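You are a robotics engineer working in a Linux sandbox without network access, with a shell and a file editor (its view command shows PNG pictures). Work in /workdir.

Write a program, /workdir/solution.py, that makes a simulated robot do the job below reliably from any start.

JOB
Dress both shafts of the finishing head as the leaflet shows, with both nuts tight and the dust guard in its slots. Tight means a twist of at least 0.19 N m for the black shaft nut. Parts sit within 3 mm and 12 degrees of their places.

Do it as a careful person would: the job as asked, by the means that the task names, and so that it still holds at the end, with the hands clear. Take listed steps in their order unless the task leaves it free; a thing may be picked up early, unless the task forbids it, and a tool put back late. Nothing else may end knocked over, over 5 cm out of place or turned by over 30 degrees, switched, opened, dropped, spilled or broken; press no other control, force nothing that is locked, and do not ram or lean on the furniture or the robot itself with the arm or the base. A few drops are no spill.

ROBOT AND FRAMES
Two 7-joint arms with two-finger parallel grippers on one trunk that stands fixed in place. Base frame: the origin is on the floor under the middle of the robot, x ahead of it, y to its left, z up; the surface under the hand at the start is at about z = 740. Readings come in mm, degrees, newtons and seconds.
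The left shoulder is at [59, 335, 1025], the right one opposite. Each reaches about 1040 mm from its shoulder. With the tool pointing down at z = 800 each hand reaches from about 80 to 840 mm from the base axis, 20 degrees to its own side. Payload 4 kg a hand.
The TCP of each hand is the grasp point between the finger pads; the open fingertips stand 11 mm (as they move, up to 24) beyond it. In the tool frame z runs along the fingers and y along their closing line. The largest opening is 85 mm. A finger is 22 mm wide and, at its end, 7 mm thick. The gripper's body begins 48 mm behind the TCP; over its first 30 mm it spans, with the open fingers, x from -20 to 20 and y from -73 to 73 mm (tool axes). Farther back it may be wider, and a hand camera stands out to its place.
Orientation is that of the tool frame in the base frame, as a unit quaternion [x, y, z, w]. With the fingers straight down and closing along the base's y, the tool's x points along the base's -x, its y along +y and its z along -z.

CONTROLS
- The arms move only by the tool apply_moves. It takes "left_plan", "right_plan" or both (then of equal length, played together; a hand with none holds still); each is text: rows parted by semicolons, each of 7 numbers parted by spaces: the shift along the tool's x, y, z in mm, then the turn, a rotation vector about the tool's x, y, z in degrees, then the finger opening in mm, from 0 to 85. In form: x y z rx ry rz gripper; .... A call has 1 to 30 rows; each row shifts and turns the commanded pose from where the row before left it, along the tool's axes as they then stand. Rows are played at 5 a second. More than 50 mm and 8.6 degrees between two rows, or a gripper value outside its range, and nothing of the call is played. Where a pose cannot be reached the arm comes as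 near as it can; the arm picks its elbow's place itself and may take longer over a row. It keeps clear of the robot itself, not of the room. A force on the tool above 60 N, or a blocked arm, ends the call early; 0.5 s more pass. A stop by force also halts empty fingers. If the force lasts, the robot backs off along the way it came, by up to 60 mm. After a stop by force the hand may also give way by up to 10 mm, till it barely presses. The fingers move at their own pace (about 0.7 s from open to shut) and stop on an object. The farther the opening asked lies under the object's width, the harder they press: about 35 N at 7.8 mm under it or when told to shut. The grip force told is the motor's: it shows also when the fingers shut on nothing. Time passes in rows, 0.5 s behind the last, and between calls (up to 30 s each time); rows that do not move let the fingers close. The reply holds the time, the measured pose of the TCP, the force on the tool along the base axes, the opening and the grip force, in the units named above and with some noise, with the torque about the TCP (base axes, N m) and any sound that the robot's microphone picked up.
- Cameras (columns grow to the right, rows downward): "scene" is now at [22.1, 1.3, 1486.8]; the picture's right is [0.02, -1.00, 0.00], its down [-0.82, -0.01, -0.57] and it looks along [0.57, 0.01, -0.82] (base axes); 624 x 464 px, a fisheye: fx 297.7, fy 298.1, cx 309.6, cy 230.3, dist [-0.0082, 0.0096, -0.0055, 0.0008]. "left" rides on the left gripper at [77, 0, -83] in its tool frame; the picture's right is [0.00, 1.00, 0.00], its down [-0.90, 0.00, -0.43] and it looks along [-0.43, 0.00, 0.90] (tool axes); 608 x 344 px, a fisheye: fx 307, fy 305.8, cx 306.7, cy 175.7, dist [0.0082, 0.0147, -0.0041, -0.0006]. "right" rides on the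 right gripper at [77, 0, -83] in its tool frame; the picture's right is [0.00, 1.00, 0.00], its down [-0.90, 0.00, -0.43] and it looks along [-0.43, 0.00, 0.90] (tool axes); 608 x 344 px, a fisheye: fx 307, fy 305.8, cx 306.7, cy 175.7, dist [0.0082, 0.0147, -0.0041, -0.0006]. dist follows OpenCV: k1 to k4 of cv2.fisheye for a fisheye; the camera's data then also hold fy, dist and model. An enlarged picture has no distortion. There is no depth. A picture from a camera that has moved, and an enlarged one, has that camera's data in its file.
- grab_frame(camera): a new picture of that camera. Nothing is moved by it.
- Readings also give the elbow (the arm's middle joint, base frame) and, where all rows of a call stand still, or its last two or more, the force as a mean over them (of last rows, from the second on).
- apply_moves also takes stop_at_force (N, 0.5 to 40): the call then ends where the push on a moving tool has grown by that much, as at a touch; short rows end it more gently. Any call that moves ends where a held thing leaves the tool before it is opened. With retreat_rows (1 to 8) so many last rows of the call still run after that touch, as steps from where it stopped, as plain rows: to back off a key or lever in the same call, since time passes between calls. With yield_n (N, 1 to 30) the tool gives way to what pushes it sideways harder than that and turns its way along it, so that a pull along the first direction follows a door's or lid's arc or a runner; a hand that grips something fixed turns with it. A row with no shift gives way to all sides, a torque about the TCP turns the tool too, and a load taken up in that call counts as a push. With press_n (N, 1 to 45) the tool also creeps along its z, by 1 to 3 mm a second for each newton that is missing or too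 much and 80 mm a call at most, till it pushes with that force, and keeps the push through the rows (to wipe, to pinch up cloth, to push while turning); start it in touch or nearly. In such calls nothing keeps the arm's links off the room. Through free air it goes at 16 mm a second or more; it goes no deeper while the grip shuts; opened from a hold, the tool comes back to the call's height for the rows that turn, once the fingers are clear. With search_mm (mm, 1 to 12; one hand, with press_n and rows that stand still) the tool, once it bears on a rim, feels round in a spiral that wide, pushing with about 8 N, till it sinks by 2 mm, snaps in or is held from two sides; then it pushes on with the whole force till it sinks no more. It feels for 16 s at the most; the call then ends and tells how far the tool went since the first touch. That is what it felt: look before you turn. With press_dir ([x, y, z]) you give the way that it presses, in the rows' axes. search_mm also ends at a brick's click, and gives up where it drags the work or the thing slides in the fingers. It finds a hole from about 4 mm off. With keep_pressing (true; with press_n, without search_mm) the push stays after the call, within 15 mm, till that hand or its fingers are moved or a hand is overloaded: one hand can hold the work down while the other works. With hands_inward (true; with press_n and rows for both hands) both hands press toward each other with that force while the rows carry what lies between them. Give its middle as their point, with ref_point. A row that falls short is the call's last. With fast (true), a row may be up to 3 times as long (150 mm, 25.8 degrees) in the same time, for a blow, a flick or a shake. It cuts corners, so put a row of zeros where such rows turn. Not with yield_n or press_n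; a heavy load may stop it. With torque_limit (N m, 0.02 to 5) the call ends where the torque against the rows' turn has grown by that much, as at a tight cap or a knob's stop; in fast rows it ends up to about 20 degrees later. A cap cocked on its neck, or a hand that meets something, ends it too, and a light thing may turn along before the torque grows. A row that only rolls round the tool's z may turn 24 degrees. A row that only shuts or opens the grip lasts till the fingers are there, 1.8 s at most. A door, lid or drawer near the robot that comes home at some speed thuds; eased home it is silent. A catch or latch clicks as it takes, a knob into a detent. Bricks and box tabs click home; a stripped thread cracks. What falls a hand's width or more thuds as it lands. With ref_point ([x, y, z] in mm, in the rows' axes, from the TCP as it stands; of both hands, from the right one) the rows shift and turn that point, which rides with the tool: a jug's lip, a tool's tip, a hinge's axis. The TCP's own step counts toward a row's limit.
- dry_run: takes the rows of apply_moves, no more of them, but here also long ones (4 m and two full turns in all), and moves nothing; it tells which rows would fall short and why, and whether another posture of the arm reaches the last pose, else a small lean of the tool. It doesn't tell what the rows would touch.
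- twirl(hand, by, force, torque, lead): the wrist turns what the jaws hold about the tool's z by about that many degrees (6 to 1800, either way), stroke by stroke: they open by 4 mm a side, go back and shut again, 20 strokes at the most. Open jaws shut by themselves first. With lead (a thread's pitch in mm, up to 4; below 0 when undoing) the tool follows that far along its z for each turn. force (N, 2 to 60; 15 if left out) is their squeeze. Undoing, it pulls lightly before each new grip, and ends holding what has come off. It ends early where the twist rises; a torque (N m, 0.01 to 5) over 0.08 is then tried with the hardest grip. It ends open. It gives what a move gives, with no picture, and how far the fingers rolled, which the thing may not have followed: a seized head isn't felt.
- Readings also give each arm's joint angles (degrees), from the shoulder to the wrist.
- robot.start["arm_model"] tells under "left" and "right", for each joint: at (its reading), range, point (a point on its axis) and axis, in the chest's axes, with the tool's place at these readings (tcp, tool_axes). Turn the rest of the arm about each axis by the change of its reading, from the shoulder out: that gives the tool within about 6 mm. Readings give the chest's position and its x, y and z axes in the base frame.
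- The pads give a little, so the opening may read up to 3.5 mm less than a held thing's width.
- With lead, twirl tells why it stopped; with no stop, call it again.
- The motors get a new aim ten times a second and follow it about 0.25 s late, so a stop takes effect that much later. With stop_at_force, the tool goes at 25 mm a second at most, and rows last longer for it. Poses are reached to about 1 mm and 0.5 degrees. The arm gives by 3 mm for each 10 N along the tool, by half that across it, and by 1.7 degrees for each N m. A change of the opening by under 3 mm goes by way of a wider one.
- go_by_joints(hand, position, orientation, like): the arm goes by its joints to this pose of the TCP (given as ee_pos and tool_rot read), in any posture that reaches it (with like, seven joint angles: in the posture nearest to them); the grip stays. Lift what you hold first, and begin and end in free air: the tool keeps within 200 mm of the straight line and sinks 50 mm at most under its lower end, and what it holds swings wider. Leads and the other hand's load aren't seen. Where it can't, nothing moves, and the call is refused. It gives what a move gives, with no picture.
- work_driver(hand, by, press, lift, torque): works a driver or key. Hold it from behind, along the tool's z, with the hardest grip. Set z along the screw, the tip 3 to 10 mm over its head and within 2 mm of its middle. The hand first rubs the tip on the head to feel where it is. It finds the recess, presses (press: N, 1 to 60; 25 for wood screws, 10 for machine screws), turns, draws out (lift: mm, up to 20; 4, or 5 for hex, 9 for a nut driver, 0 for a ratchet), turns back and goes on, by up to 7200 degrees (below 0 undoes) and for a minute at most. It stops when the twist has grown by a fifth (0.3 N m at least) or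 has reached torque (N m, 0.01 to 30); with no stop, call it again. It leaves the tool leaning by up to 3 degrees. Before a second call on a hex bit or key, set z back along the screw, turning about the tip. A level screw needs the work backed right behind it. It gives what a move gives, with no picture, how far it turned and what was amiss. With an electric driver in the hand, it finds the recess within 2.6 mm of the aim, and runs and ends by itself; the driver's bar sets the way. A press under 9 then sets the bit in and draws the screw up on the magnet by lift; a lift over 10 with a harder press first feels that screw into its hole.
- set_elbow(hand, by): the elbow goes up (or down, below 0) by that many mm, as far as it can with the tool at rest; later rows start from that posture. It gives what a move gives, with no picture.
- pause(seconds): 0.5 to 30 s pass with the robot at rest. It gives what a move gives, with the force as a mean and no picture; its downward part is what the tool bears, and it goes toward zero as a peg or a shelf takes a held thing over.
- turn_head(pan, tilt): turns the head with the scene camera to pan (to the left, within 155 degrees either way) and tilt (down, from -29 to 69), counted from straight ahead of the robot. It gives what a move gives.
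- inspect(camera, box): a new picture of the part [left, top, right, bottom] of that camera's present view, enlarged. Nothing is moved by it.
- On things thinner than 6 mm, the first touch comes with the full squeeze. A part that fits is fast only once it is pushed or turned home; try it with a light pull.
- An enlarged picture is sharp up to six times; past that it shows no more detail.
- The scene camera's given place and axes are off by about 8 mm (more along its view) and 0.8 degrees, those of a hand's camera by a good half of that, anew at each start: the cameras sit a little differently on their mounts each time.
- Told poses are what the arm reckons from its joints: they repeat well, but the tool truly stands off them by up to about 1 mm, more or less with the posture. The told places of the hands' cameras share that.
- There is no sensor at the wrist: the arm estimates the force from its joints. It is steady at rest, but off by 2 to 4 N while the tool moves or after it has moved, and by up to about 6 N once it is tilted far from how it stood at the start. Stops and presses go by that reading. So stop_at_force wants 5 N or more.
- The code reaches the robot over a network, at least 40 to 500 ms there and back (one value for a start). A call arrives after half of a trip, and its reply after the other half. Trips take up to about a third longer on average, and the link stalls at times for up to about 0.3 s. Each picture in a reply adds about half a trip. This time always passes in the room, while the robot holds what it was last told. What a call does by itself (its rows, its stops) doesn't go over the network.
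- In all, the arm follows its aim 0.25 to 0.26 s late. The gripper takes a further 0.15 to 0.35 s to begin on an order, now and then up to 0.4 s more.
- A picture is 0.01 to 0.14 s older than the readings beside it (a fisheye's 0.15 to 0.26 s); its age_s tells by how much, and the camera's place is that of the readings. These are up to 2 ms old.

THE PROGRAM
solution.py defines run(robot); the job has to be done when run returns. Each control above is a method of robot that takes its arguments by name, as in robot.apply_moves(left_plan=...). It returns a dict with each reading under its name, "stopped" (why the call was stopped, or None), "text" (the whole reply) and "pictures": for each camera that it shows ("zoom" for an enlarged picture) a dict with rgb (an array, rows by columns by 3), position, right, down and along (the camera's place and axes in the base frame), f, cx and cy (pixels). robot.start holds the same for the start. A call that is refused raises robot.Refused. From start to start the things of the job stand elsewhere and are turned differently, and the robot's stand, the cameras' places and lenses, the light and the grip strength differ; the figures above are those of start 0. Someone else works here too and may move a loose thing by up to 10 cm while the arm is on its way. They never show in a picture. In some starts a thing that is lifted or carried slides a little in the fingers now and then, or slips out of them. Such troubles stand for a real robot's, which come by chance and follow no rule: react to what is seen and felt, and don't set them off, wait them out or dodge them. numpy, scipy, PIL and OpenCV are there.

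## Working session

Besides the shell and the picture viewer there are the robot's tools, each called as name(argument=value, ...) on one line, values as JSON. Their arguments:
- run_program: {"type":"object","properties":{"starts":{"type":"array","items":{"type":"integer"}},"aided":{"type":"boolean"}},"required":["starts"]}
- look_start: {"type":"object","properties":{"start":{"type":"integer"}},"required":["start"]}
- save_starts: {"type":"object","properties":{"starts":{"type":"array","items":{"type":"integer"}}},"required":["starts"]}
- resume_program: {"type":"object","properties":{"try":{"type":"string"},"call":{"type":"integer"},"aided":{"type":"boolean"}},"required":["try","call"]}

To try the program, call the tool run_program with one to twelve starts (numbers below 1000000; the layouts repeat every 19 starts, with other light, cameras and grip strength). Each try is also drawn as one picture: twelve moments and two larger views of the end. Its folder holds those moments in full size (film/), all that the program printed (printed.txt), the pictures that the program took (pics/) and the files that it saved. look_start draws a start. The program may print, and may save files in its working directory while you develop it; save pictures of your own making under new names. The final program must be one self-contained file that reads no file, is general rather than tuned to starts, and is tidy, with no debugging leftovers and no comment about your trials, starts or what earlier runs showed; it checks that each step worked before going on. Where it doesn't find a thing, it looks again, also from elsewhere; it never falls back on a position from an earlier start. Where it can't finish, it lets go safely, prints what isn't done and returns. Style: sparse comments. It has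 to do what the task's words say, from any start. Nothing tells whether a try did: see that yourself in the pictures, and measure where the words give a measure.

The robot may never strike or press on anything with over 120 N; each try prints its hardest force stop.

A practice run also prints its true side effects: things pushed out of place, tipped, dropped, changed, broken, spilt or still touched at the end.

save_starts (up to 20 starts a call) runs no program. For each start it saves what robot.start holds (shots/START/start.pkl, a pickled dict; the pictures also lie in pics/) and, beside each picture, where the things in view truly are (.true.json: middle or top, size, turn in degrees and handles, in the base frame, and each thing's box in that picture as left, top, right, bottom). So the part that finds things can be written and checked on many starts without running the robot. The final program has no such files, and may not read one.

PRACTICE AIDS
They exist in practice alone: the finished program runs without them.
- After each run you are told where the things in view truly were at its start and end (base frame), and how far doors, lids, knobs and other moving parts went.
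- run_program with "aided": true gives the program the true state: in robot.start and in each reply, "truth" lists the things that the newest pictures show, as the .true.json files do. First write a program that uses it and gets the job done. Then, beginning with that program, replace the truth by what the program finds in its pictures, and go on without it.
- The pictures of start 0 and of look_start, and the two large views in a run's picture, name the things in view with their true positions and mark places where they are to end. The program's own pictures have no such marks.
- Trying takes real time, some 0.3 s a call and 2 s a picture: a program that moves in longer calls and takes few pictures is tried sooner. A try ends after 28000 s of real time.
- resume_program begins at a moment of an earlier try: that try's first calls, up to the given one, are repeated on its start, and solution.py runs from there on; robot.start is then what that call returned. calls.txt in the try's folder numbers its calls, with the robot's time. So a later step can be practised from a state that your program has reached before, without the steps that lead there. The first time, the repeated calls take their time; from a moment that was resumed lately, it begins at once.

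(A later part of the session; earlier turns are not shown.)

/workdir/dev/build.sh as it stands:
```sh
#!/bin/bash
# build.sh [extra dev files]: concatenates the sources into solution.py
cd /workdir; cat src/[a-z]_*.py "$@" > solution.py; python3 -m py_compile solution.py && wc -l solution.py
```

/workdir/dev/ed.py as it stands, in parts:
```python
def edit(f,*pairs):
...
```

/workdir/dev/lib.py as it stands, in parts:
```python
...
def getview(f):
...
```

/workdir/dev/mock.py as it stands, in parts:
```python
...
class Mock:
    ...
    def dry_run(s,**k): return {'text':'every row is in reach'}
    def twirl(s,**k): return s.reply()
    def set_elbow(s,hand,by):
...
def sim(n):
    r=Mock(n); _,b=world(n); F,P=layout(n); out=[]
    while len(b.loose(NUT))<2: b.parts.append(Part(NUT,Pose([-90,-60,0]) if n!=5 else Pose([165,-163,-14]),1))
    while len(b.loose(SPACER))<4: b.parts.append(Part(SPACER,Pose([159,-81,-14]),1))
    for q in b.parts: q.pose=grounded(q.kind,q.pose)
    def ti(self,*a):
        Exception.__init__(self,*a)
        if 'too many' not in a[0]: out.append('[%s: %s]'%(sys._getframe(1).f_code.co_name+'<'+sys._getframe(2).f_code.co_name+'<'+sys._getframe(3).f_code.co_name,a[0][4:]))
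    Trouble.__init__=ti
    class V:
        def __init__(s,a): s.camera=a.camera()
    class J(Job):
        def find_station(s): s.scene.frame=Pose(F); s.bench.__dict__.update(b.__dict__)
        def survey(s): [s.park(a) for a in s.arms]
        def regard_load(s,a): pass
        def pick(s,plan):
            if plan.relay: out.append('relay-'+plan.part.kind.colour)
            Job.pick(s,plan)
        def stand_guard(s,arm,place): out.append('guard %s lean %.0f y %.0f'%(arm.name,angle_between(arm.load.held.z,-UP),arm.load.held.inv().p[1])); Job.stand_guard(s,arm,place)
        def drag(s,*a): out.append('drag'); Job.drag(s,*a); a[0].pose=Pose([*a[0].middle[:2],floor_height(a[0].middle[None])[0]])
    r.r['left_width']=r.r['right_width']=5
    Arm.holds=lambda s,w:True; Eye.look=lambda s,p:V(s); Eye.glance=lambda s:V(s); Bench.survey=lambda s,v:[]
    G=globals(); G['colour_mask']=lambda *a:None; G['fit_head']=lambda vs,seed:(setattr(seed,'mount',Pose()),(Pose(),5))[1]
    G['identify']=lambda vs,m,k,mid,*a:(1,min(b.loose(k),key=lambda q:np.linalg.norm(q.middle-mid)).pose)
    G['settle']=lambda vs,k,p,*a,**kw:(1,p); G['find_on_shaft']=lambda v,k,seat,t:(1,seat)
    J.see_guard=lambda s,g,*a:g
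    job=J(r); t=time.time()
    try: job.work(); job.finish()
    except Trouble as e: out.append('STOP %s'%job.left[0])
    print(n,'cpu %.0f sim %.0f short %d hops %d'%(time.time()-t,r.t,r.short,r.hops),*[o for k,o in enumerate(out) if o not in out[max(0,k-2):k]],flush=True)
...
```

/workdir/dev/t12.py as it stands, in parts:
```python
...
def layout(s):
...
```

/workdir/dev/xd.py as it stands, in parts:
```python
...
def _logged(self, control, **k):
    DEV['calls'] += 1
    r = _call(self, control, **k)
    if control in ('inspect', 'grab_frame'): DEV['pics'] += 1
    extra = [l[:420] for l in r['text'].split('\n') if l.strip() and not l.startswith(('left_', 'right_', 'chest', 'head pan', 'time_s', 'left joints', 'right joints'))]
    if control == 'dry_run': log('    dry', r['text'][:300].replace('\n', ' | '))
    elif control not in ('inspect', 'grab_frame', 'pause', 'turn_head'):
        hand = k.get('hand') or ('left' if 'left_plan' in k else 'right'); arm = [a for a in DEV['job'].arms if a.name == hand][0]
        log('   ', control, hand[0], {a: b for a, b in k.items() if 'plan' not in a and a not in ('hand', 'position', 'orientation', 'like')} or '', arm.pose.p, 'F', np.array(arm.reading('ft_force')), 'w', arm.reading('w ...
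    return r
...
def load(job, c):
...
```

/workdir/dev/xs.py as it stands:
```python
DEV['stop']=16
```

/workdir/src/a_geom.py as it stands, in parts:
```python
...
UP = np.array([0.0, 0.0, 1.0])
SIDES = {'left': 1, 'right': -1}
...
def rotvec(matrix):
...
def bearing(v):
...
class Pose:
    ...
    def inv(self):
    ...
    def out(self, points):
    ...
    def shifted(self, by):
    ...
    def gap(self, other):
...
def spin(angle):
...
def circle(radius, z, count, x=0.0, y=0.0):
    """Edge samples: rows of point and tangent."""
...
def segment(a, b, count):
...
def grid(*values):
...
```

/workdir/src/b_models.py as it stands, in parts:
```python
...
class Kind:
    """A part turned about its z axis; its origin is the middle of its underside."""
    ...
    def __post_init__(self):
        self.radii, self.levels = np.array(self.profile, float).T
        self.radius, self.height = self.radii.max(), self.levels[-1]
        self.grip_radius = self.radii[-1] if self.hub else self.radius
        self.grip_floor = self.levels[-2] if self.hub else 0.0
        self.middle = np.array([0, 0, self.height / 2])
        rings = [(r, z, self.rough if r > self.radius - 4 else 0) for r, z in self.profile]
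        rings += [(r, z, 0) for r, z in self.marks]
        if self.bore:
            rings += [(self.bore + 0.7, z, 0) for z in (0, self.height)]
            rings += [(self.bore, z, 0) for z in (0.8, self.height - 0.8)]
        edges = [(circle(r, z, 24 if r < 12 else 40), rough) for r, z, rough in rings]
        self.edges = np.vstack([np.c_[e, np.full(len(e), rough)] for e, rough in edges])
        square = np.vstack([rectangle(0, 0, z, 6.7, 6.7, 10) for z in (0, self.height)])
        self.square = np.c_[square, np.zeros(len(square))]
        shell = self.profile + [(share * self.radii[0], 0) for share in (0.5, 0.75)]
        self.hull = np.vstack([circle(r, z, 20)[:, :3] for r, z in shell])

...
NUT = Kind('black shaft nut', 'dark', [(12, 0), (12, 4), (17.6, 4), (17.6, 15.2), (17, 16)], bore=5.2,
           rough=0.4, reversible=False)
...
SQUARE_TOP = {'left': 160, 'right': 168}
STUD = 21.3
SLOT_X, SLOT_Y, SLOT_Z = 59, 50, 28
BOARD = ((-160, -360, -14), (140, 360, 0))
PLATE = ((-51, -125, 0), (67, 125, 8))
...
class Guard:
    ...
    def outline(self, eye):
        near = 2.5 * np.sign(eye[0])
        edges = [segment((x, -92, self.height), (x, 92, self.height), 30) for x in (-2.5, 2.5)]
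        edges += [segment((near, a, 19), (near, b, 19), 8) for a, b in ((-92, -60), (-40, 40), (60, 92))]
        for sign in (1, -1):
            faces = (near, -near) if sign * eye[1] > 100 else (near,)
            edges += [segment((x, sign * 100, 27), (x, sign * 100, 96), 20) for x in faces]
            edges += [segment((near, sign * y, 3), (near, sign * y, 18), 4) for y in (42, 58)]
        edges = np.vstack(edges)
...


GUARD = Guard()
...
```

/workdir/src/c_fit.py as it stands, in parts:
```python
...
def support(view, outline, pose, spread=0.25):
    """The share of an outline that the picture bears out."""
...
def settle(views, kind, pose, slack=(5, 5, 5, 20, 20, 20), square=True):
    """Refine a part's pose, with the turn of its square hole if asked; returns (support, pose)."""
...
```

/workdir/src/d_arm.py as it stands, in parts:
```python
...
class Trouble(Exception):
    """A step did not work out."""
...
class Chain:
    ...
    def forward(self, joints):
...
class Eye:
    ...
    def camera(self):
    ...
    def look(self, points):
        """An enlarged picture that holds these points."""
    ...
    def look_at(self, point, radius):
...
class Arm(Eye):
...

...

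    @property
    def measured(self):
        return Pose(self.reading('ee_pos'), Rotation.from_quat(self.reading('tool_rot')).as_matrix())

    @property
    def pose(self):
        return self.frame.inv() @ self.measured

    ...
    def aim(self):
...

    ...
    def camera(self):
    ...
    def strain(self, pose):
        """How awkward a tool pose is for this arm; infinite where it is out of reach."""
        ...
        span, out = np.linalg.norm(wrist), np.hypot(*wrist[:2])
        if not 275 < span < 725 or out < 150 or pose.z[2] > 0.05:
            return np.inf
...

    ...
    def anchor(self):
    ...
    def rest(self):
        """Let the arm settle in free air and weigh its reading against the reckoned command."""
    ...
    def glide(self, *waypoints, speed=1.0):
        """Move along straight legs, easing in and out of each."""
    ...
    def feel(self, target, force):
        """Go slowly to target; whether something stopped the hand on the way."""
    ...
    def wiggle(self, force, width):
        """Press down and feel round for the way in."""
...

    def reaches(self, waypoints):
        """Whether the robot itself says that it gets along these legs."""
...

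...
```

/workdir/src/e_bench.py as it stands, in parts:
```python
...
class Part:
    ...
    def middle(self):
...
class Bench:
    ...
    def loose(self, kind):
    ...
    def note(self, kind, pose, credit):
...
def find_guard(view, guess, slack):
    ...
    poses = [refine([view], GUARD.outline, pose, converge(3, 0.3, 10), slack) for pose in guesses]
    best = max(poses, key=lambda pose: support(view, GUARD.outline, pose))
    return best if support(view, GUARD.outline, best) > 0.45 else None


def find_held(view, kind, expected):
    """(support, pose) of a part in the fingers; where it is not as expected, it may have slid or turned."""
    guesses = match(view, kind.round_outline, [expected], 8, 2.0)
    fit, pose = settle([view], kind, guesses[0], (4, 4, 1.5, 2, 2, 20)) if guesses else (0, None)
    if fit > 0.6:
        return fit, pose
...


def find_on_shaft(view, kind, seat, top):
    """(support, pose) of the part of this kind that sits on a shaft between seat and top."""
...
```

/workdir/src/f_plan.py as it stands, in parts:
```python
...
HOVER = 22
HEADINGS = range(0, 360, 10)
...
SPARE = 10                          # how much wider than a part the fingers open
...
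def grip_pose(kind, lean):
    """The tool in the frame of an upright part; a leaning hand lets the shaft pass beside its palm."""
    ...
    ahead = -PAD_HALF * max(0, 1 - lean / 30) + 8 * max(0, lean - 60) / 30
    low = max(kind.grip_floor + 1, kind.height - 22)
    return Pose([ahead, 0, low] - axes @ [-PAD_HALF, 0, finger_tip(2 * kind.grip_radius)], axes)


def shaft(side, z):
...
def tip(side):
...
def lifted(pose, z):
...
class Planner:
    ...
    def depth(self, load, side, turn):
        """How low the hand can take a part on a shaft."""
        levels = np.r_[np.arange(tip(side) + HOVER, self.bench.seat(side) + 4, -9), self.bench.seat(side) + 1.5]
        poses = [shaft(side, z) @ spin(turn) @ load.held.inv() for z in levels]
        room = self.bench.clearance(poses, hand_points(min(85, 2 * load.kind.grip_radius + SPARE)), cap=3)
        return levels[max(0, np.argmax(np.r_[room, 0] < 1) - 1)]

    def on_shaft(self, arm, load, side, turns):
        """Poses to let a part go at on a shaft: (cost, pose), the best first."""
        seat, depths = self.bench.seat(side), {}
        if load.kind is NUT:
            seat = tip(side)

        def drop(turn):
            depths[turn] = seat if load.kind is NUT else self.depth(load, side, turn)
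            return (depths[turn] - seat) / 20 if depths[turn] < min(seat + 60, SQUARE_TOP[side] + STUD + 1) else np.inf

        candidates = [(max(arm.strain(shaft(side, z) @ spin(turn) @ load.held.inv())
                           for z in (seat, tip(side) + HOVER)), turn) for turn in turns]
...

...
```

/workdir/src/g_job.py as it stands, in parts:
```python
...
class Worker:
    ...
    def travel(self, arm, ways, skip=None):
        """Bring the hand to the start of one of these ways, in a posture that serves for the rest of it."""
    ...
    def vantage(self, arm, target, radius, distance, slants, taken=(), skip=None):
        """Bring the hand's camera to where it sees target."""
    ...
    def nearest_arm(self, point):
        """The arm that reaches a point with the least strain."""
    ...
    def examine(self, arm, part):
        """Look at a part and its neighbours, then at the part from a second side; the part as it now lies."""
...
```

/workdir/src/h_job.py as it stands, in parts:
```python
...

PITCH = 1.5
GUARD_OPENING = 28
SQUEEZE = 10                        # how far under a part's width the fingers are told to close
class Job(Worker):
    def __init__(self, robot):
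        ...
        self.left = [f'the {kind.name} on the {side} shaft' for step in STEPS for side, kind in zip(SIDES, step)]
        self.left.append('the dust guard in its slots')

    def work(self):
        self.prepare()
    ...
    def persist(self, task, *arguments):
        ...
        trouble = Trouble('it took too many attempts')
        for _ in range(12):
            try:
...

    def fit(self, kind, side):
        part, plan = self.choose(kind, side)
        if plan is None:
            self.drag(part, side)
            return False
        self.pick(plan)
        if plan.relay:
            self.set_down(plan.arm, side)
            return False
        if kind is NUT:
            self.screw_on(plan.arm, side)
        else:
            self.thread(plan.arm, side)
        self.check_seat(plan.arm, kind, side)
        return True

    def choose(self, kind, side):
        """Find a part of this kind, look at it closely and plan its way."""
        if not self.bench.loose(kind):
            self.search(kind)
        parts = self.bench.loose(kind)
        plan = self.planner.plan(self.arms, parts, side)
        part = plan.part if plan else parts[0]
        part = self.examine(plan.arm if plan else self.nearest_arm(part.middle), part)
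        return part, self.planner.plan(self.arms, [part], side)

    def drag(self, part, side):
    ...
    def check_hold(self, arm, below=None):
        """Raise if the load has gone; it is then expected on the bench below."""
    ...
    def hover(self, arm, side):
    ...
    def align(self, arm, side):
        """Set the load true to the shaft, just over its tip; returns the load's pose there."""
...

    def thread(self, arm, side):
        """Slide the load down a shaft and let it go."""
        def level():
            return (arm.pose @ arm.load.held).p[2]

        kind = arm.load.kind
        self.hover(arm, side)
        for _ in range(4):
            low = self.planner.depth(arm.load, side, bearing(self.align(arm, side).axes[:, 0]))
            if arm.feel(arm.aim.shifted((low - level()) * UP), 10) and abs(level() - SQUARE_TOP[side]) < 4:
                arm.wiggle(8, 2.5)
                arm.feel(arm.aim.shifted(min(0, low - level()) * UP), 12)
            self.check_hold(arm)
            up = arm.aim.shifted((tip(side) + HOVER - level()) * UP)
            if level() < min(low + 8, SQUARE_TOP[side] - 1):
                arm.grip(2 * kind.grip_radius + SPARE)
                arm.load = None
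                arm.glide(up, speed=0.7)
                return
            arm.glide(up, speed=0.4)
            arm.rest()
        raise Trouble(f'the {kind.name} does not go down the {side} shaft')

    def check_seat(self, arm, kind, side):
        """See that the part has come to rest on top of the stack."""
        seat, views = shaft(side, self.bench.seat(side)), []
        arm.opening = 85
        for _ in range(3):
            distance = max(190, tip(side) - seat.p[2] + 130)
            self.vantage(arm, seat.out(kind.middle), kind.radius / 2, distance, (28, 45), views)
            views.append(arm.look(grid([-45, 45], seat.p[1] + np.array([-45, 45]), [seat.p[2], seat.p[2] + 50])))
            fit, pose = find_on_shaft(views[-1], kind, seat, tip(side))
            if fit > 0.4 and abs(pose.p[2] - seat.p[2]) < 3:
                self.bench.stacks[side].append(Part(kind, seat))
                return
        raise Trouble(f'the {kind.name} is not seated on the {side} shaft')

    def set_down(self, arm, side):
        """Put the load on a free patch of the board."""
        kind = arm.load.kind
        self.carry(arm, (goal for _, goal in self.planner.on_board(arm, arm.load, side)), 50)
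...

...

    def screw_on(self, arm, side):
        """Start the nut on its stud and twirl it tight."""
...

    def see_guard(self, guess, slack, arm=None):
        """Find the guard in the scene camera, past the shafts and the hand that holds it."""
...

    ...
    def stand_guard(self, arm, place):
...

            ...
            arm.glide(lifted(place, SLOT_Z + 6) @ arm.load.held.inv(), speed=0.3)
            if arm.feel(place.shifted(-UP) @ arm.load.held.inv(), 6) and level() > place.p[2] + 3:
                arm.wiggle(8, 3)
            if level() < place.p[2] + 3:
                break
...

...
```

View /tmp/a.png

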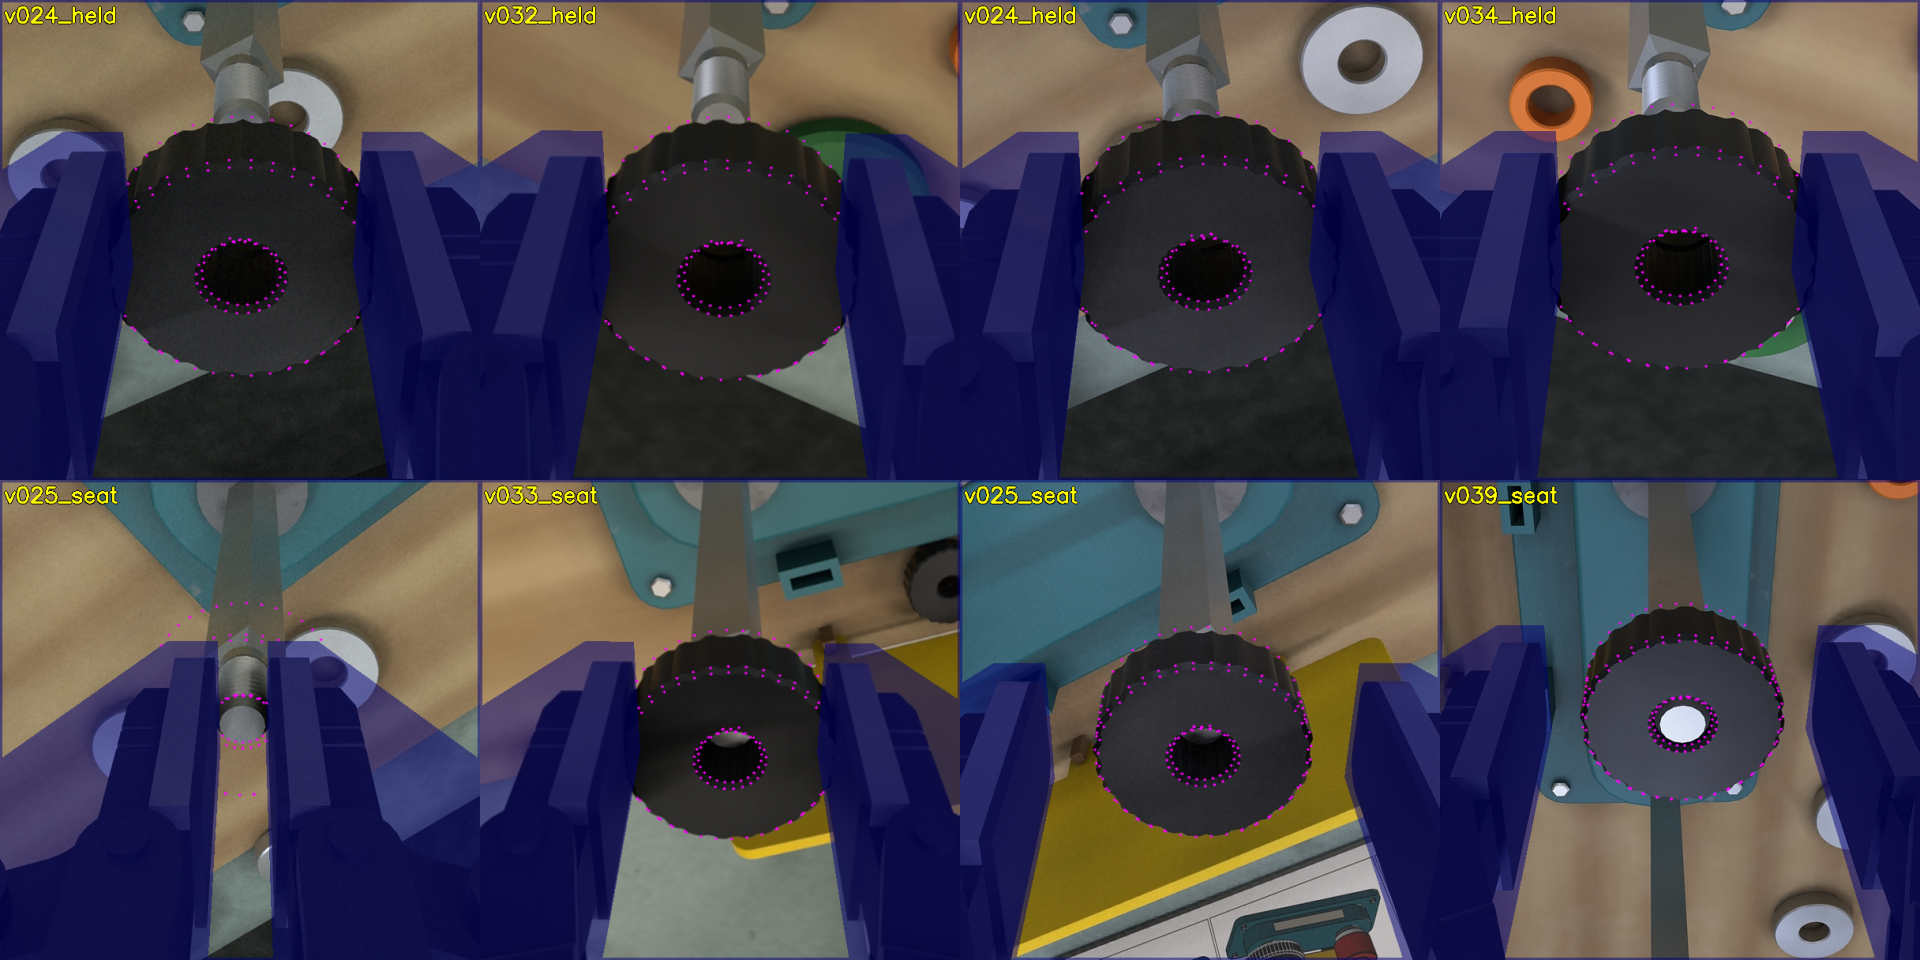

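```bash
cd /workdir; cat > dev/t21.py <<'EOF'
exec(open('/workdir/dev/lib.py').read())
fs=sorted(glob.glob('/workdir/runs/019_start*/v*held.pkl'))
for name,prof,bore in [('old',[(12, 0), (12, 4), (17.6, 4), (17.6, 15.2), (17, 16)],5.2),
   ('a',[(12, 0), (12, 4), (16.6, 4),(17.6,5), (17.6, 15.2), (17, 16)],5.2),
   ('b',[(12, 0), (12, 5), (17.6,5), (17.6, 15.2), (17, 16)],5.2),
   ('c',[(12, 0), (12, 5), (17,5),(17.6,5.8), (17.6, 15.2), (17, 16)],5.2),
   ('d',[(12, 0), (12, 6), (17.6,6), (17.6, 15.2), (17, 16)],5.2),
   ('e',[(12, 0), (12, 5), (17.4,5), (17.4, 16)],5.2)]:
    K=Kind('n','dark',prof,bore=bore,rough=0.4,reversible=False); out=[]
    for f in fs:
        v,m=getview(f); fit,p=find_held(v,K,m[2]); cam=v.camera.axes; ax=np.c_[cam[:,0],np.cross(UP,cam[:,0]),UP]
        out.append('%.2f %s %s'%(fit,((p.p-m[2].p)@ax).round(1),(rotvec(p.axes@m[2].axes.T)@ax)[:2].round(1)))
    print(name,*out,sep=' | ')
EOF
python3 dev/t21.py
```

```text
old | 0.74 [ 0.2 -0.4 -0.1] [-0.8  0.8] | 0.71 [-0.2  0.6 -0.2] [-0.6  0.4] | 0.73 [ 0.1 -1.4 -0.4] [-1.8 -0.7] | 0.70 [ 0.4 -1.1  0. ] [-1.4 -0.7]
a | 0.75 [0.1 0.4 0.6] [0.1 1. ] | 0.75 [-0.2  0.6 -0.2] [-0.5  0.4] | 0.75 [ 0.1 -0.6  0.2] [-1.2 -0.6] | 0.73 [ 0.4 -0.8  0.3] [-1.2 -0.6]
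b | 0.75 [0.1 0.4 0.6] [0.1 1. ] | 0.75 [-0.2  0.6 -0.2] [-0.6  0.4] | 0.75 [ 0.1 -0.6  0.2] [-1.2 -0.5] | 0.73 [ 0.4 -0.8  0.3] [-1.2 -0.6]
c | 0.78 [-0.   1.5  1.6] [1.  0.6] | 0.76 [-0.2  0.9  0.1] [-0.3  0.4] | 0.75 [0.1 0.3 1.1] [-0.4 -0.5] | 0.73 [ 0.4 -0.3  0.8] [-0.9 -0.7]
d | 0.77 [0.1 1.6 1.7] [0.9 0.2] | 0.76 [-0.3  1.   0.2] [-0.3  0.5] | 0.76 [0.1 0.6 1.3] [-0.1 -0.5] | 0.74 [ 0.4 -0.   1.1] [-0.7 -0.8]
e | 0.77 [0.1 1.  0.7] [2.4 0.6] | 0.76 [-0.   1.   0.1] [-0.2 -0.4] | 0.74 [0.2 0.3 0.8] [ 0.5 -0.8] | 0.71 [ 0.4 -0.5  0.5] [-0.9 -0.9]
```

```bash
cd /workdir; cat > /tmp/t.py <<'EOF'
import sys; sys.argv=sys.argv[:1]
exec(open('/workdir/dev/t16.py').read())
for s in range(19):
    F,P=layout(s); out=[]
    for side in SIDES:
        sp=[]
        for sg in (1,-1):
            w=np.array(F)+[0,SIDES[side]*68,tip(side)+HOVER+28+310]-[59,335*sg,1025]; sp.append(round(np.linalg.norm(w)))
        out.append(sp)
    print(s,F,out,[(k.colour,p.round().astype(int).tolist(),t) for k,p,t,_ in P if t>50])
EOF
python3 /tmp/t.py
```

```text
0 [615. -80. 754.] [[709, 698], [787, 649]] [('orange', [154, -318, 1], 90)]
1 [615.  20. 754.] [[666, 749], [730, 685]] []
2 [615. -30. 754.] [[686, 722], [758, 665]] []
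3 [515. -30. 754.] [[608, 648], [688, 584]] []
4 [665. -30. 754.] [[727, 761], [795, 708]] []
5 [465. -80. 754.] [[599, 585], [690, 527]] []
6 [ 615. -130.  754.] [[735, 676], [819, 637]] []
7 [565. -30. 754.] [[646, 684], [722, 624]] []
8 [615.  20. 754.] [[666, 749], [730, 685]] []
9 [515. -80. 754.] [[634, 621], [720, 566]] []
10 [615. -30. 754.] [[686, 722], [758, 665]] []
11 [615. -80. 754.] [[709, 698], [787, 649]] []
12 [ 665. -180.  754.] [[800, 700], [886, 672]] []
13 [515. -30. 754.] [[608, 648], [688, 584]] []
14 [615. -80. 754.] [[709, 698], [787, 649]] []
15 [465. -30. 754.] [[571, 614], [656, 546]] []
16 [515. -30. 754.] [[608, 648], [688, 584]] []
17 [665. -30. 754.] [[727, 761], [795, 708]] []
18 [ 565. -130.  754.] [[698, 635], [786, 594]] []
```

```bash
cd /workdir; grep -h "seat " runs/016*/log.txt runs/017*/log.txt | awk '{print $6,$7,$8,$9,$10}' | sort | cut -c1-40 | tr '\n' ';' | cut -c1-1500; cat > /tmp/e4.py <<'EOF'
exec(open('/workdir/dev/ed.py').read())
edit('b_models.py',
"""[(12, 0), (12, 4), (17.6, 4), (17.6, 15.2), (17, 16)]""","""[(12, 0), (12, 5), (17.6, 5), (17.6, 15.2), (17, 16)]""",
"""        self.grip_floor = self.levels[-2] if self.hub else 0.0
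""","""        self.grip_floor = self.levels[-2] if self.hub else 0.0
""",
"""STUD = 21.3
""","""STUD = 21.3
THREAD, PITCH = 10.3, 1.5           # a nut meets the thread this far over its stack
""",
"""            edges += [segment((near, sign * y, 3)""","""            corner = circle(8, 0, 24)[:6]
            edges += [np.c_[np.full(6, x), sign * (92 + corner[:, 0]), self.height - 8 + corner[:, 1],
                            np.zeros(6), sign * corner[:, 3], corner[:, 4]] for x in faces]
            edges += [segment((near, sign * y, 3)""")
edit('d_arm.py',
"275 < span < 725","275 < span < 729",
'''    def reaches(self''','''    def twirl(self, by, torque):
        """Turn what is between the fingers along its thread, with the wrist wound back first; why it stopped."""
        _, _, axes = self.chain.forward(self.joints)
        wound = self.joints[6] * np.sign(axes[6] @ self.measured.z) + np.sign(by) * 90
        self.glide(*[self.aim @ spin(-share * wound) for share in (0.5, 1)])
        reply = self.link('twirl', hand=self.name, by=by, torque=torque, lead=np.sign(by) * PITCH)
        self.anchor()
        return reply['stopped'] or ''

    def reaches(self''')
edit('e_bench.py',
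'''    best = max(poses, key=lambda pose: support(view, GUARD.outline, pose))
''','''    best = max(poses, key=lambda pose: support(view, GUARD.outline, pose) - pose.gap(guess)[0] / 100)
''',
'''    fit, pose = settle([view], kind, guesses[0], (4, 4, 1.5, 2, 2, 20)) if guesses else (0, None)
''','''    slack = (4, 4, 0.05, 0.05, 0.05, 1) if kind is NUT else (4, 4, 1.5, 2, 2, 20)
    fit, pose = settle([view], kind, guesses[0], slack) if guesses else (0, None)
''')
edit('f_plan.py',
'''    low = max(kind.grip_floor + 1, kind.height - 22)
''','''    low = 4 if kind is NUT else max(kind.grip_floor + 1, kind.height - 22)
''',
'''        """How low the hand can take a part on a shaft."""
''','''        """How low the hand can take a part on a shaft."""
        if load.kind is NUT:
            return self.bench.seat(side) + THREAD - 1
''',
('        seat, depths = self.bench.seat(side), {}','        candidates = [(max('),'''        seat, depths = self.bench.seat(side), {}

        def drop(turn):
            depths[turn] = self.depth(load, side, turn)
            return (depths[turn] - seat) / 20 if depths[turn] < min(seat + 60, tip(side) - 5) else np.inf

''')
edit('h_job.py',
'''PITCH = 1.5
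''','''TIGHT = 0.32                        # N m
''',
'''        self.left.append('the dust guard in its slots')
''','''        self.left.append('the dust guard in its slots')
        self.offered = False        # whether the part in turn may be on its shaft
''',
'for _ in range(12):','for _ in range(16):',
('    def fit(self','    def choose'),'''    def fit(self, kind, side):
        """Make one move toward getting a part onto a shaft; whether it is now in its place."""
        seat = shaft(side, self.bench.seat(side))
        pose = self.inspect_shaft(kind, side) if self.offered else None
        if pose and kind is NUT:
            self.tighten(side, pose.p[2])
        elif pose is None or pose.p[2] > seat.p[2] + 3:
            self.offered = pose is not None
            self.bring(self.bench.note(kind, pose, 1) if pose else self.choose(kind, side), side)
            return False
        self.bench.stacks[side].append(Part(kind, seat))
        self.offered = False
        return True

    def bring(self, part, side):
        plan = self.planner.plan(self.arms, [part], side)
        if plan is None:
            return self.drag(part, side)
        self.pick(plan)
        if plan.relay:
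            self.set_down(plan.arm, side)
        else:
            self.offered = True
            self.thread(plan.arm, side)

''',
'''        """Find a part of this kind, look at it closely and plan its way."""''','''        """Find the handiest part of this kind and look at it closely."""''',
'''        part = self.examine(plan.arm if plan else self.nearest_arm(part.middle), part)
        return part, self.planner.plan(self.arms, [part], side)
''','''        return self.examine(plan.arm if plan else self.nearest_arm(part.middle), part)
''',
('    def thread(self','    def set_down('),'''    def thread(self, arm, side):
        """Slide the load down a shaft, a nut to the start of its thread, and let it go."""
        kind = arm.load.kind
        self.hover(arm, side)
        for _ in range(4):
            low = self.planner.depth(arm.load, side, bearing(self.align(arm, side).axes[:, 0]))
            enough = low + 3.5 if kind is NUT else max(low + 1, min(low + 8, SQUARE_TOP[side] - 1.5))
            for force in (8, 12):
                if arm.level > low + 1.5 and arm.feel(arm.aim.shifted((low - arm.level) * UP), force):
                    if force < 12 and arm.level > enough:
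                        arm.wiggle(7, 2.5)
            self.check_hold(arm)
            up = arm.aim.shifted((tip(side) + HOVER - arm.level) * UP)
            if arm.level < enough:
                arm.grip(2 * kind.grip_radius + SPARE)
                arm.load = None
                arm.glide(up, speed=0.7)
                return
            arm.glide(up, speed=0.4)
            arm.rest()
        raise Trouble(f'the {kind.name} does not go down the {side} shaft')

    def inspect_shaft(self, kind, side):
        """The pose of a part of this kind above a shaft's stack, or None."""
        seat, views = shaft(side, self.bench.seat(side)), []
        arm = self.nearest_arm(seat.p)
        arm.opening = 85
        for _ in range(3):
            distance = max(190, tip(side) - seat.p[2] + 130)
            self.vantage(arm, seat.out(kind.middle), kind.radius / 2, distance, (28, 45), views)
            span = np.array([-1, 1]) * max(kind.radius, 40)
            views.append(arm.look(seat.out(grid(span, span, [0, 50 if not views else tip(side) - seat.p[2] + 40]))))
            fit, pose = find_on_shaft(views[-1], kind, seat, tip(side))
            if fit > 0.5:
                return pose
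        return None

    def tighten(self, side, level):
        """Twirl the nut at this level down its stud till it is tight."""
        grip, seat = grip_pose(NUT, 0), shaft(side, self.bench.seat(side))
        ways = [[shaft(side, z) @ spin(turn) @ grip for z in (tip(side) + HOVER, level)] for turn in HEADINGS]
        arm = min(self.arms, key=lambda arm: min(arm.strain(way[0]) for way in ways) + 0.5 * arm.parked)
        arm.opening = 2 * NUT.radius + 18
        self.travel(arm, sorted(ways, key=lambda way: arm.strain(way[0])))
        try:
            for _ in range(8):
                arm.glide(shaft(side, level) @ spin(bearing(arm.aim.axes[:, 0])) @ grip, speed=0.4)
                tight = 'torque asked for' in arm.twirl(720, TIGHT)
                arm.grip(arm.opening)
                fit, pose = find_on_shaft(arm.look_at(seat.p + 14 * UP, 40), NUT, seat, tip(side))
                if fit < 0.45:
                    break
                level = pose.p[2]
                if tight and level < seat.p[2] + 3.5:
                    return
                if tight:
                    arm.twirl(-180, 2 * TIGHT)
                    arm.grip(arm.opening)
        finally:
            arm.glide(lifted(arm.aim, tip(side) + HOVER + grip.p[2]))
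        raise Trouble(f'the nut does not come tight on the {side} shaft')

''',
('    def screw_on(','    def see_guard('),'',
('''        def level():
            return (arm.pose @ arm.load.held).p[2]

        for _ in range(4):
            arm.glide(lifted(place''','''            arm.rest()
            if seen'''),'''        for _ in range(4):
            arm.glide(lifted(place, SLOT_Z + 10) @ arm.load.held.inv(), speed=0.3)
''',
"and level() > place.p[2] + 3:","and arm.level > place.p[2] + 3:",
"            if level() < place.p[2] + 3:","            if arm.level < place.p[2] + 3:")
edit('d_arm.py','''    @property
    def joints(self):''','''    @property
    def level(self):
        """The height of the load's underside."""
        return (self.pose @ self.load.held).p[2]

    @property
    def joints(self):''')
EOF
python3 /tmp/e4.py; sed -i "s/G\['find_on_shaft'\]=lambda v,k,seat,t:(1,seat)/G['find_on_shaft']=lambda v,k,seat,t:(1,seat)/; s/def twirl(s,\*\*k): return s.reply()/def twirl(s,**k): return dict(s.reply(),stopped='torque asked for')/" dev/mock.py
(timeout 280 python3 dev/mock.py 4 11 & timeout 280 python3 dev/mock.py 17 2; wait) 2>&1 | cut -c1-600
```

```text
black bristle wheel 0.75 [;black bristle wheel 0.77 [0.1;blue scouring drum 0.73 [-0.1;blue scouring drum 0.80 [0.2;orange spacer 0.56 [ 0.3;orange spacer 0.61 [-0.2 -0.3;orange spacer 0.62 [-0.6 0.1;orange spacer 0.64 [-0.9 0.4;orange spacer 0.65 [-0.3 0.1;orange spacer 0.66 [ 0.2;red scouring drum 0.79 [-0.;red scouring drum 0.80 [-0.7;steel flange 0.63 [-0.2 -0.1;steel flange 0.65 [-0.4 0.;steel flange 0.70 [0. 0.5;steel flange 0.72 [-0.1 0.;white cloth mop 0.00 None;white cloth mop 0.72 [;white cloth mop 0.72 [-0.;
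4 cpu 43 sim 964 short 5 hops 7 drag relay-dark guard right lean 30 y 17
11 cpu 41 sim 863 short 0 hops 2 drag relay-dark guard right lean 10 y 0
```

```bash
cd /workdir; python3 - <<'EOF'
s=open('/workdir/dev/mock.py').read()
s=s.replace("    Trouble.__init__=ti","    Trouble.__init__=ti\n    import signal\n    def alarm(*a): raise TimeoutError\n    signal.signal(signal.SIGALRM,alarm); signal.alarm(120)")
s=s.replace("    except Trouble as e: out.append('STOP %s'%job.left[0])","    except (Trouble,TimeoutError) as e: out.append('STOP %s'%job.left[0]+str([(q.kind.colour,q.middle.round().tolist()) for q in b.parts]))")
open('/workdir/dev/mock.py','w').write(s)
EOF
(timeout 280 python3 dev/mock.py 2 & timeout 280 python3 dev/mock.py 17; wait) 2>&1 | cut -c1-1200
```

```text
2 cpu 120 sim 501 short 0 hops 4 drag [drag<drag<bring: orange spacer cannot be gripped where it lies] STOP the orange spacer on the right shaft[('steel', [-192.0, 94.0, -10.0]), ('orange', [-100.0, -142.0, 6.0]), ('brass', [-12.0, 335.0, 9.0]), ('green', [-152.0, -167.0, 14.0]), ('steel', [-99.0, 40.0, 4.0]), ('dark', [-173.0, -78.0, -2.0]), ('dark', [-90.0, -60.0, 8.0])]
17 cpu 120 sim 544 short 0 hops 4 drag [drag<drag<bring: orange spacer cannot be gripped where it lies] STOP the orange spacer on the right shaft[('brass', [-115.0, 112.0, 9.0]), ('steel', [-189.0, 96.0, -10.0]), ('steel', [-176.0, 262.0, -2.0]), ('green', [-138.0, -180.0, 14.0]), ('dark', [-113.0, 182.0, 8.0]), ('dark', [138.0, -179.0, 8.0]), ('orange', [159.0, -81.0, -8.0])]
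```

```bash
cd /workdir; python3 - <<'EOF'
s=open('/workdir/dev/mock.py').read()
s=s.replace("    while len(b.loose(NUT))<2: b.parts.append(Part(NUT,Pose([-90,-60,0]) if n!=5 else Pose([165,-163,-14]),1))\n","    free=lambda c:[p for p in c if all(np.linalg.norm(q.middle[:2]-p[:2])>q.kind.radius+30 for q in b.parts)][0]\n    while len(b.loose(NUT))<2: b.parts.append(Part(NUT,Pose(free([[-90,-60,0],[-180,-18,-14],[-100,0,0],[20,-200,0],[20,200,0]])) if n!=5 else Pose([165,-163,-14]),1))\n")
open('/workdir/dev/mock.py','w').write(s)
EOF
echo "" > dev/xs.py; sed -i "s/extra = \[l\[:420\] for l in r\['text'\].split('\\\\n') if l.strip() and not l.startswith((/extra = [l[:200] for l in r['text'].split('\\\\n') if l.strip() and not l.startswith(('stopped', /; s/r\['stopped'\] or '', \*\[e/(r['stopped'] or '')[:75], *[e/" dev/xd.py; grep -n "extra" dev/xd.py | cut -c1-400; bash dev/build.sh dev/xd.py dev/xs.py
```

```text
20:    extra = [l[:200] for l in r['text'].split('\n') if l.strip() and not l.startswith(('stopped', 'left_', 'right_', 'chest', 'head pan', 'time_s', 'left joints', 'right joints'))]
24:        log('   ', control, hand[0], {a: b for a, b in k.items() if 'plan' not in a and a not in ('hand', 'position', 'orientation', 'like')} or '', arm.pose.p, 'F', np.array(arm.reading('ft_force')), 'w', arm.reading('width'), arm.reading('grip_force'), 'j', arm.joints.round().astype(int), (r['stopped'] or '')[:75], *[e for e in extra if not e.startswith('played')])
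2015 solution.py
```

run_program(starts=[7,17], aided=true)

```text
start 7: the program ran to its end; ended at 1387 s after 629 calls; force stops 0; side effects: none; picture: runs/020_start7/film.png
truly, at the start (base frame, mm): steel flange middle [470.0, 74.0, 758.0], turned 77.0 degrees; red scouring drum middle [642.0, 304.0, 770.0], turned 161.0 degrees; orange spacer middle [551.0, -224.0, 760.0], turned -180.0 degrees; blue scouring drum middle [391.0, 281.0, 766.0], turned 170.0 degrees; orange spacer middle [369.0, -150.0, 746.0], turned 152.0 degrees; brass edge burnisher middle [555.0, 306.0, 763.0], turned 25.0 degrees; steel flange middle [493.0, 169.0, 758.0], turned 66.0 degrees; steel flange middle [387.0, 156.0, 752.0], turned 173.0 degrees; black bristle wheel middle [639.0, -343.0, 770.0], turned 179.0 degrees; orange spacer middle [522.0, -397.0, 756.0], turned -20.0 degrees; white cloth mop middle [418.0, -397.0, 768.0], turned -166.0 degrees; orange spacer middle [699.0, -223.0, 760.0], turned -54.0 degrees; green felt wheel middle [460.0, -210.0, 768.0], turned -55.0 degrees; steel flange middle [681.0, 156.0, 758.0], turned -10.0 degrees; yellow dust guard middle [672.0, -30.0, 806.0], turned -90.0 degrees; black shaft nut middle [584.0, 193.0, 762.0], turned -122.0 degrees
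truly, at the end (base frame, mm): steel flange middle [565.0, -98.0, 798.0], turned 57.0 degrees; red scouring drum middle [565.0, 38.0, 819.0], turned 90.0 degrees; orange spacer middle [566.0, -98.0, 841.0], turned 169.0 degrees; blue scouring drum middle [565.0, 38.0, 863.0], turned 90.0 degrees; orange spacer middle [565.0, -98.0, 883.0], turned 152.0 degrees; brass edge burnisher middle [566.0, 38.0, 900.0], turned 0.0 degrees; steel flange middle [565.0, 38.0, 913.0], turned 31.0 degrees; steel flange middle [565.0, -98.0, 921.0], turned 74.0 degrees; black bristle wheel middle [565.0, -99.0, 819.0], turned -180.0 degrees; orange spacer middle [566.0, 38.0, 885.0], turned 85.0 degrees; white cloth mop middle [565.0, -98.0, 862.0], turned -90.0 degrees; orange spacer middle [565.0, 38.0, 841.0], turned -25.0 degrees; green felt wheel middle [565.0, -98.0, 902.0], turned 0.0 degrees; steel flange middle [565.0, 39.0, 798.0], turned -40.0 degrees; yellow dust guard middle [624.0, -30.0, 816.0], turned -90.0 degrees; black shaft nut middle [565.0, 38.0, 927.0], turned -131.0 degrees
[108 190s cpu24 p27] TROUBLE the steel flange is not where it was
The finishing head is dressed.
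[629 1386s cpu95 p98] end

start 17: the program ran to its end; ended at 1097 s after 493 calls; force stops 0; side effects: none; picture: runs/020_start17/film.png
truly, at the start (base frame, mm): steel flange middle [569.0, 223.0, 758.0], turned -74.0 degrees; red scouring drum middle [768.0, 308.0, 770.0], turned 37.0 degrees; orange spacer middle [617.0, -190.0, 760.0], turned 96.0 degrees; blue scouring drum middle [523.0, -57.0, 770.0], turned -146.0 degrees; orange spacer middle [661.0, -428.0, 746.0], turned 8.0 degrees; brass edge burnisher middle [550.0, 82.0, 763.0], turned 82.0 degrees; steel flange middle [476.0, 66.0, 744.0], turned -1.0 degrees; steel flange middle [489.0, 232.0, 753.0], turned -73.0 degrees; black bristle wheel middle [686.0, -279.0, 770.0], turned -173.0 degrees; white cloth mop middle [521.0, -344.0, 769.0], turned 68.0 degrees; orange spacer middle [567.0, 19.0, 760.0], turned 98.0 degrees; green felt wheel middle [527.0, -210.0, 768.0], turned -130.0 degrees; steel flange middle [745.0, 168.0, 758.0], turned -33.0 degrees; yellow dust guard middle [772.0, -30.0, 806.0], turned -90.0 degrees; black shaft nut middle [552.0, 152.0, 762.0], turned 97.0 degrees; black shaft nut middle [803.0, -209.0, 762.0], turned 47.0 degrees
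truly, at the end (base frame, mm): steel flange middle [664.0, -98.0, 798.0], turned -124.0 degrees; red scouring drum middle [665.0, 38.0, 819.0], turned -2.0 degrees; orange spacer middle [665.0, -98.0, 841.0], turned 96.0 degrees; blue scouring drum middle [665.0, 38.0, 863.0], turned -90.0 degrees; orange spacer middle [665.0, 37.0, 885.0], turned 9.0 degrees; brass edge burnisher middle [550.0, 82.0, 763.0], turned 82.0 degrees; steel flange middle [476.0, 66.0, 744.0], turned -1.0 degrees; steel flange middle [489.0, 232.0, 753.0], turned -73.0 degrees; black bristle wheel middle [665.0, -98.0, 819.0], turned -180.0 degrees; orange spacer middle [828.0, -110.0, 746.0], turned 37.0 degrees; white cloth mop middle [665.0, -98.0, 862.0], turned 90.0 degrees; orange spacer middle [665.0, 38.0, 841.0], turned 100.0 degrees; green felt wheel middle [527.0, -210.0, 768.0], turned -130.0 degrees; steel flange middle [665.0, 38.0, 798.0], turned -51.0 degrees; yellow dust guard middle [772.0, -30.0, 806.0], turned -90.0 degrees; black shaft nut middle [552.0, 152.0, 762.0], turned 97.0 degrees
[370 642s cpu88 p65] TROUBLE the orange spacer cannot be gripped where it lies
[378 673s cpu109 p67] TROUBLE the orange spacer cannot be gripped where it lies
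[386 705s cpu127 p69] TROUBLE the orange spacer cannot be gripped where it lies
[394 733s cpu143 p71] TROUBLE the orange spacer cannot be gripped where it lies
[402 761s cpu159 p73] TROUBLE the orange spacer cannot be gripped where it lies
[410 788s cpu174 p75] TROUBLE the orange spacer cannot be gripped where it lies
[418 815s cpu190 p77] TROUBLE the orange spacer cannot be gripped where it lies
[426 843s cpu206 p79] TROUBLE the orange spacer cannot be gripped where it lies
[434 870s cpu223 p81] TROUBLE the orange spacer cannot be gripped where it lies
[442 899s cpu239 p83] TROUBLE the orange spacer cannot be gripped where it lies
[450 926s cpu255 p85] TROUBLE the orange spacer cannot be gripped where it lies
[458 954s cpu272 p87] TROUBLE the orange spacer cannot be gripped where it lies
[466 983s cpu291 p89] TROUBLE the orange spacer cannot be gripped where it lies
[474 1014s cpu310 p91] TROUBLE the orange spacer cannot be gripped where it lies
[482 1043s cpu329 p93] TROUBLE the orange spacer cannot be gripped where it lies
[490 1074s cpu349 p95] TROUBLE the orange spacer cannot be gripped where it lies
Stopped because the orange spacer cannot be gripped where it lies.
Not done: the orange spacer on the right shaft; the brass edge burnisher on the left shaft; the green felt wheel on the right shaft; the steel flange on the left shaft; the steel flange on the right shaft; the black shaft nut on the left shaft; the black shaft nut on the right shaft; the dust guard in its slots.
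[493 1097s cpu349 p95] end
```

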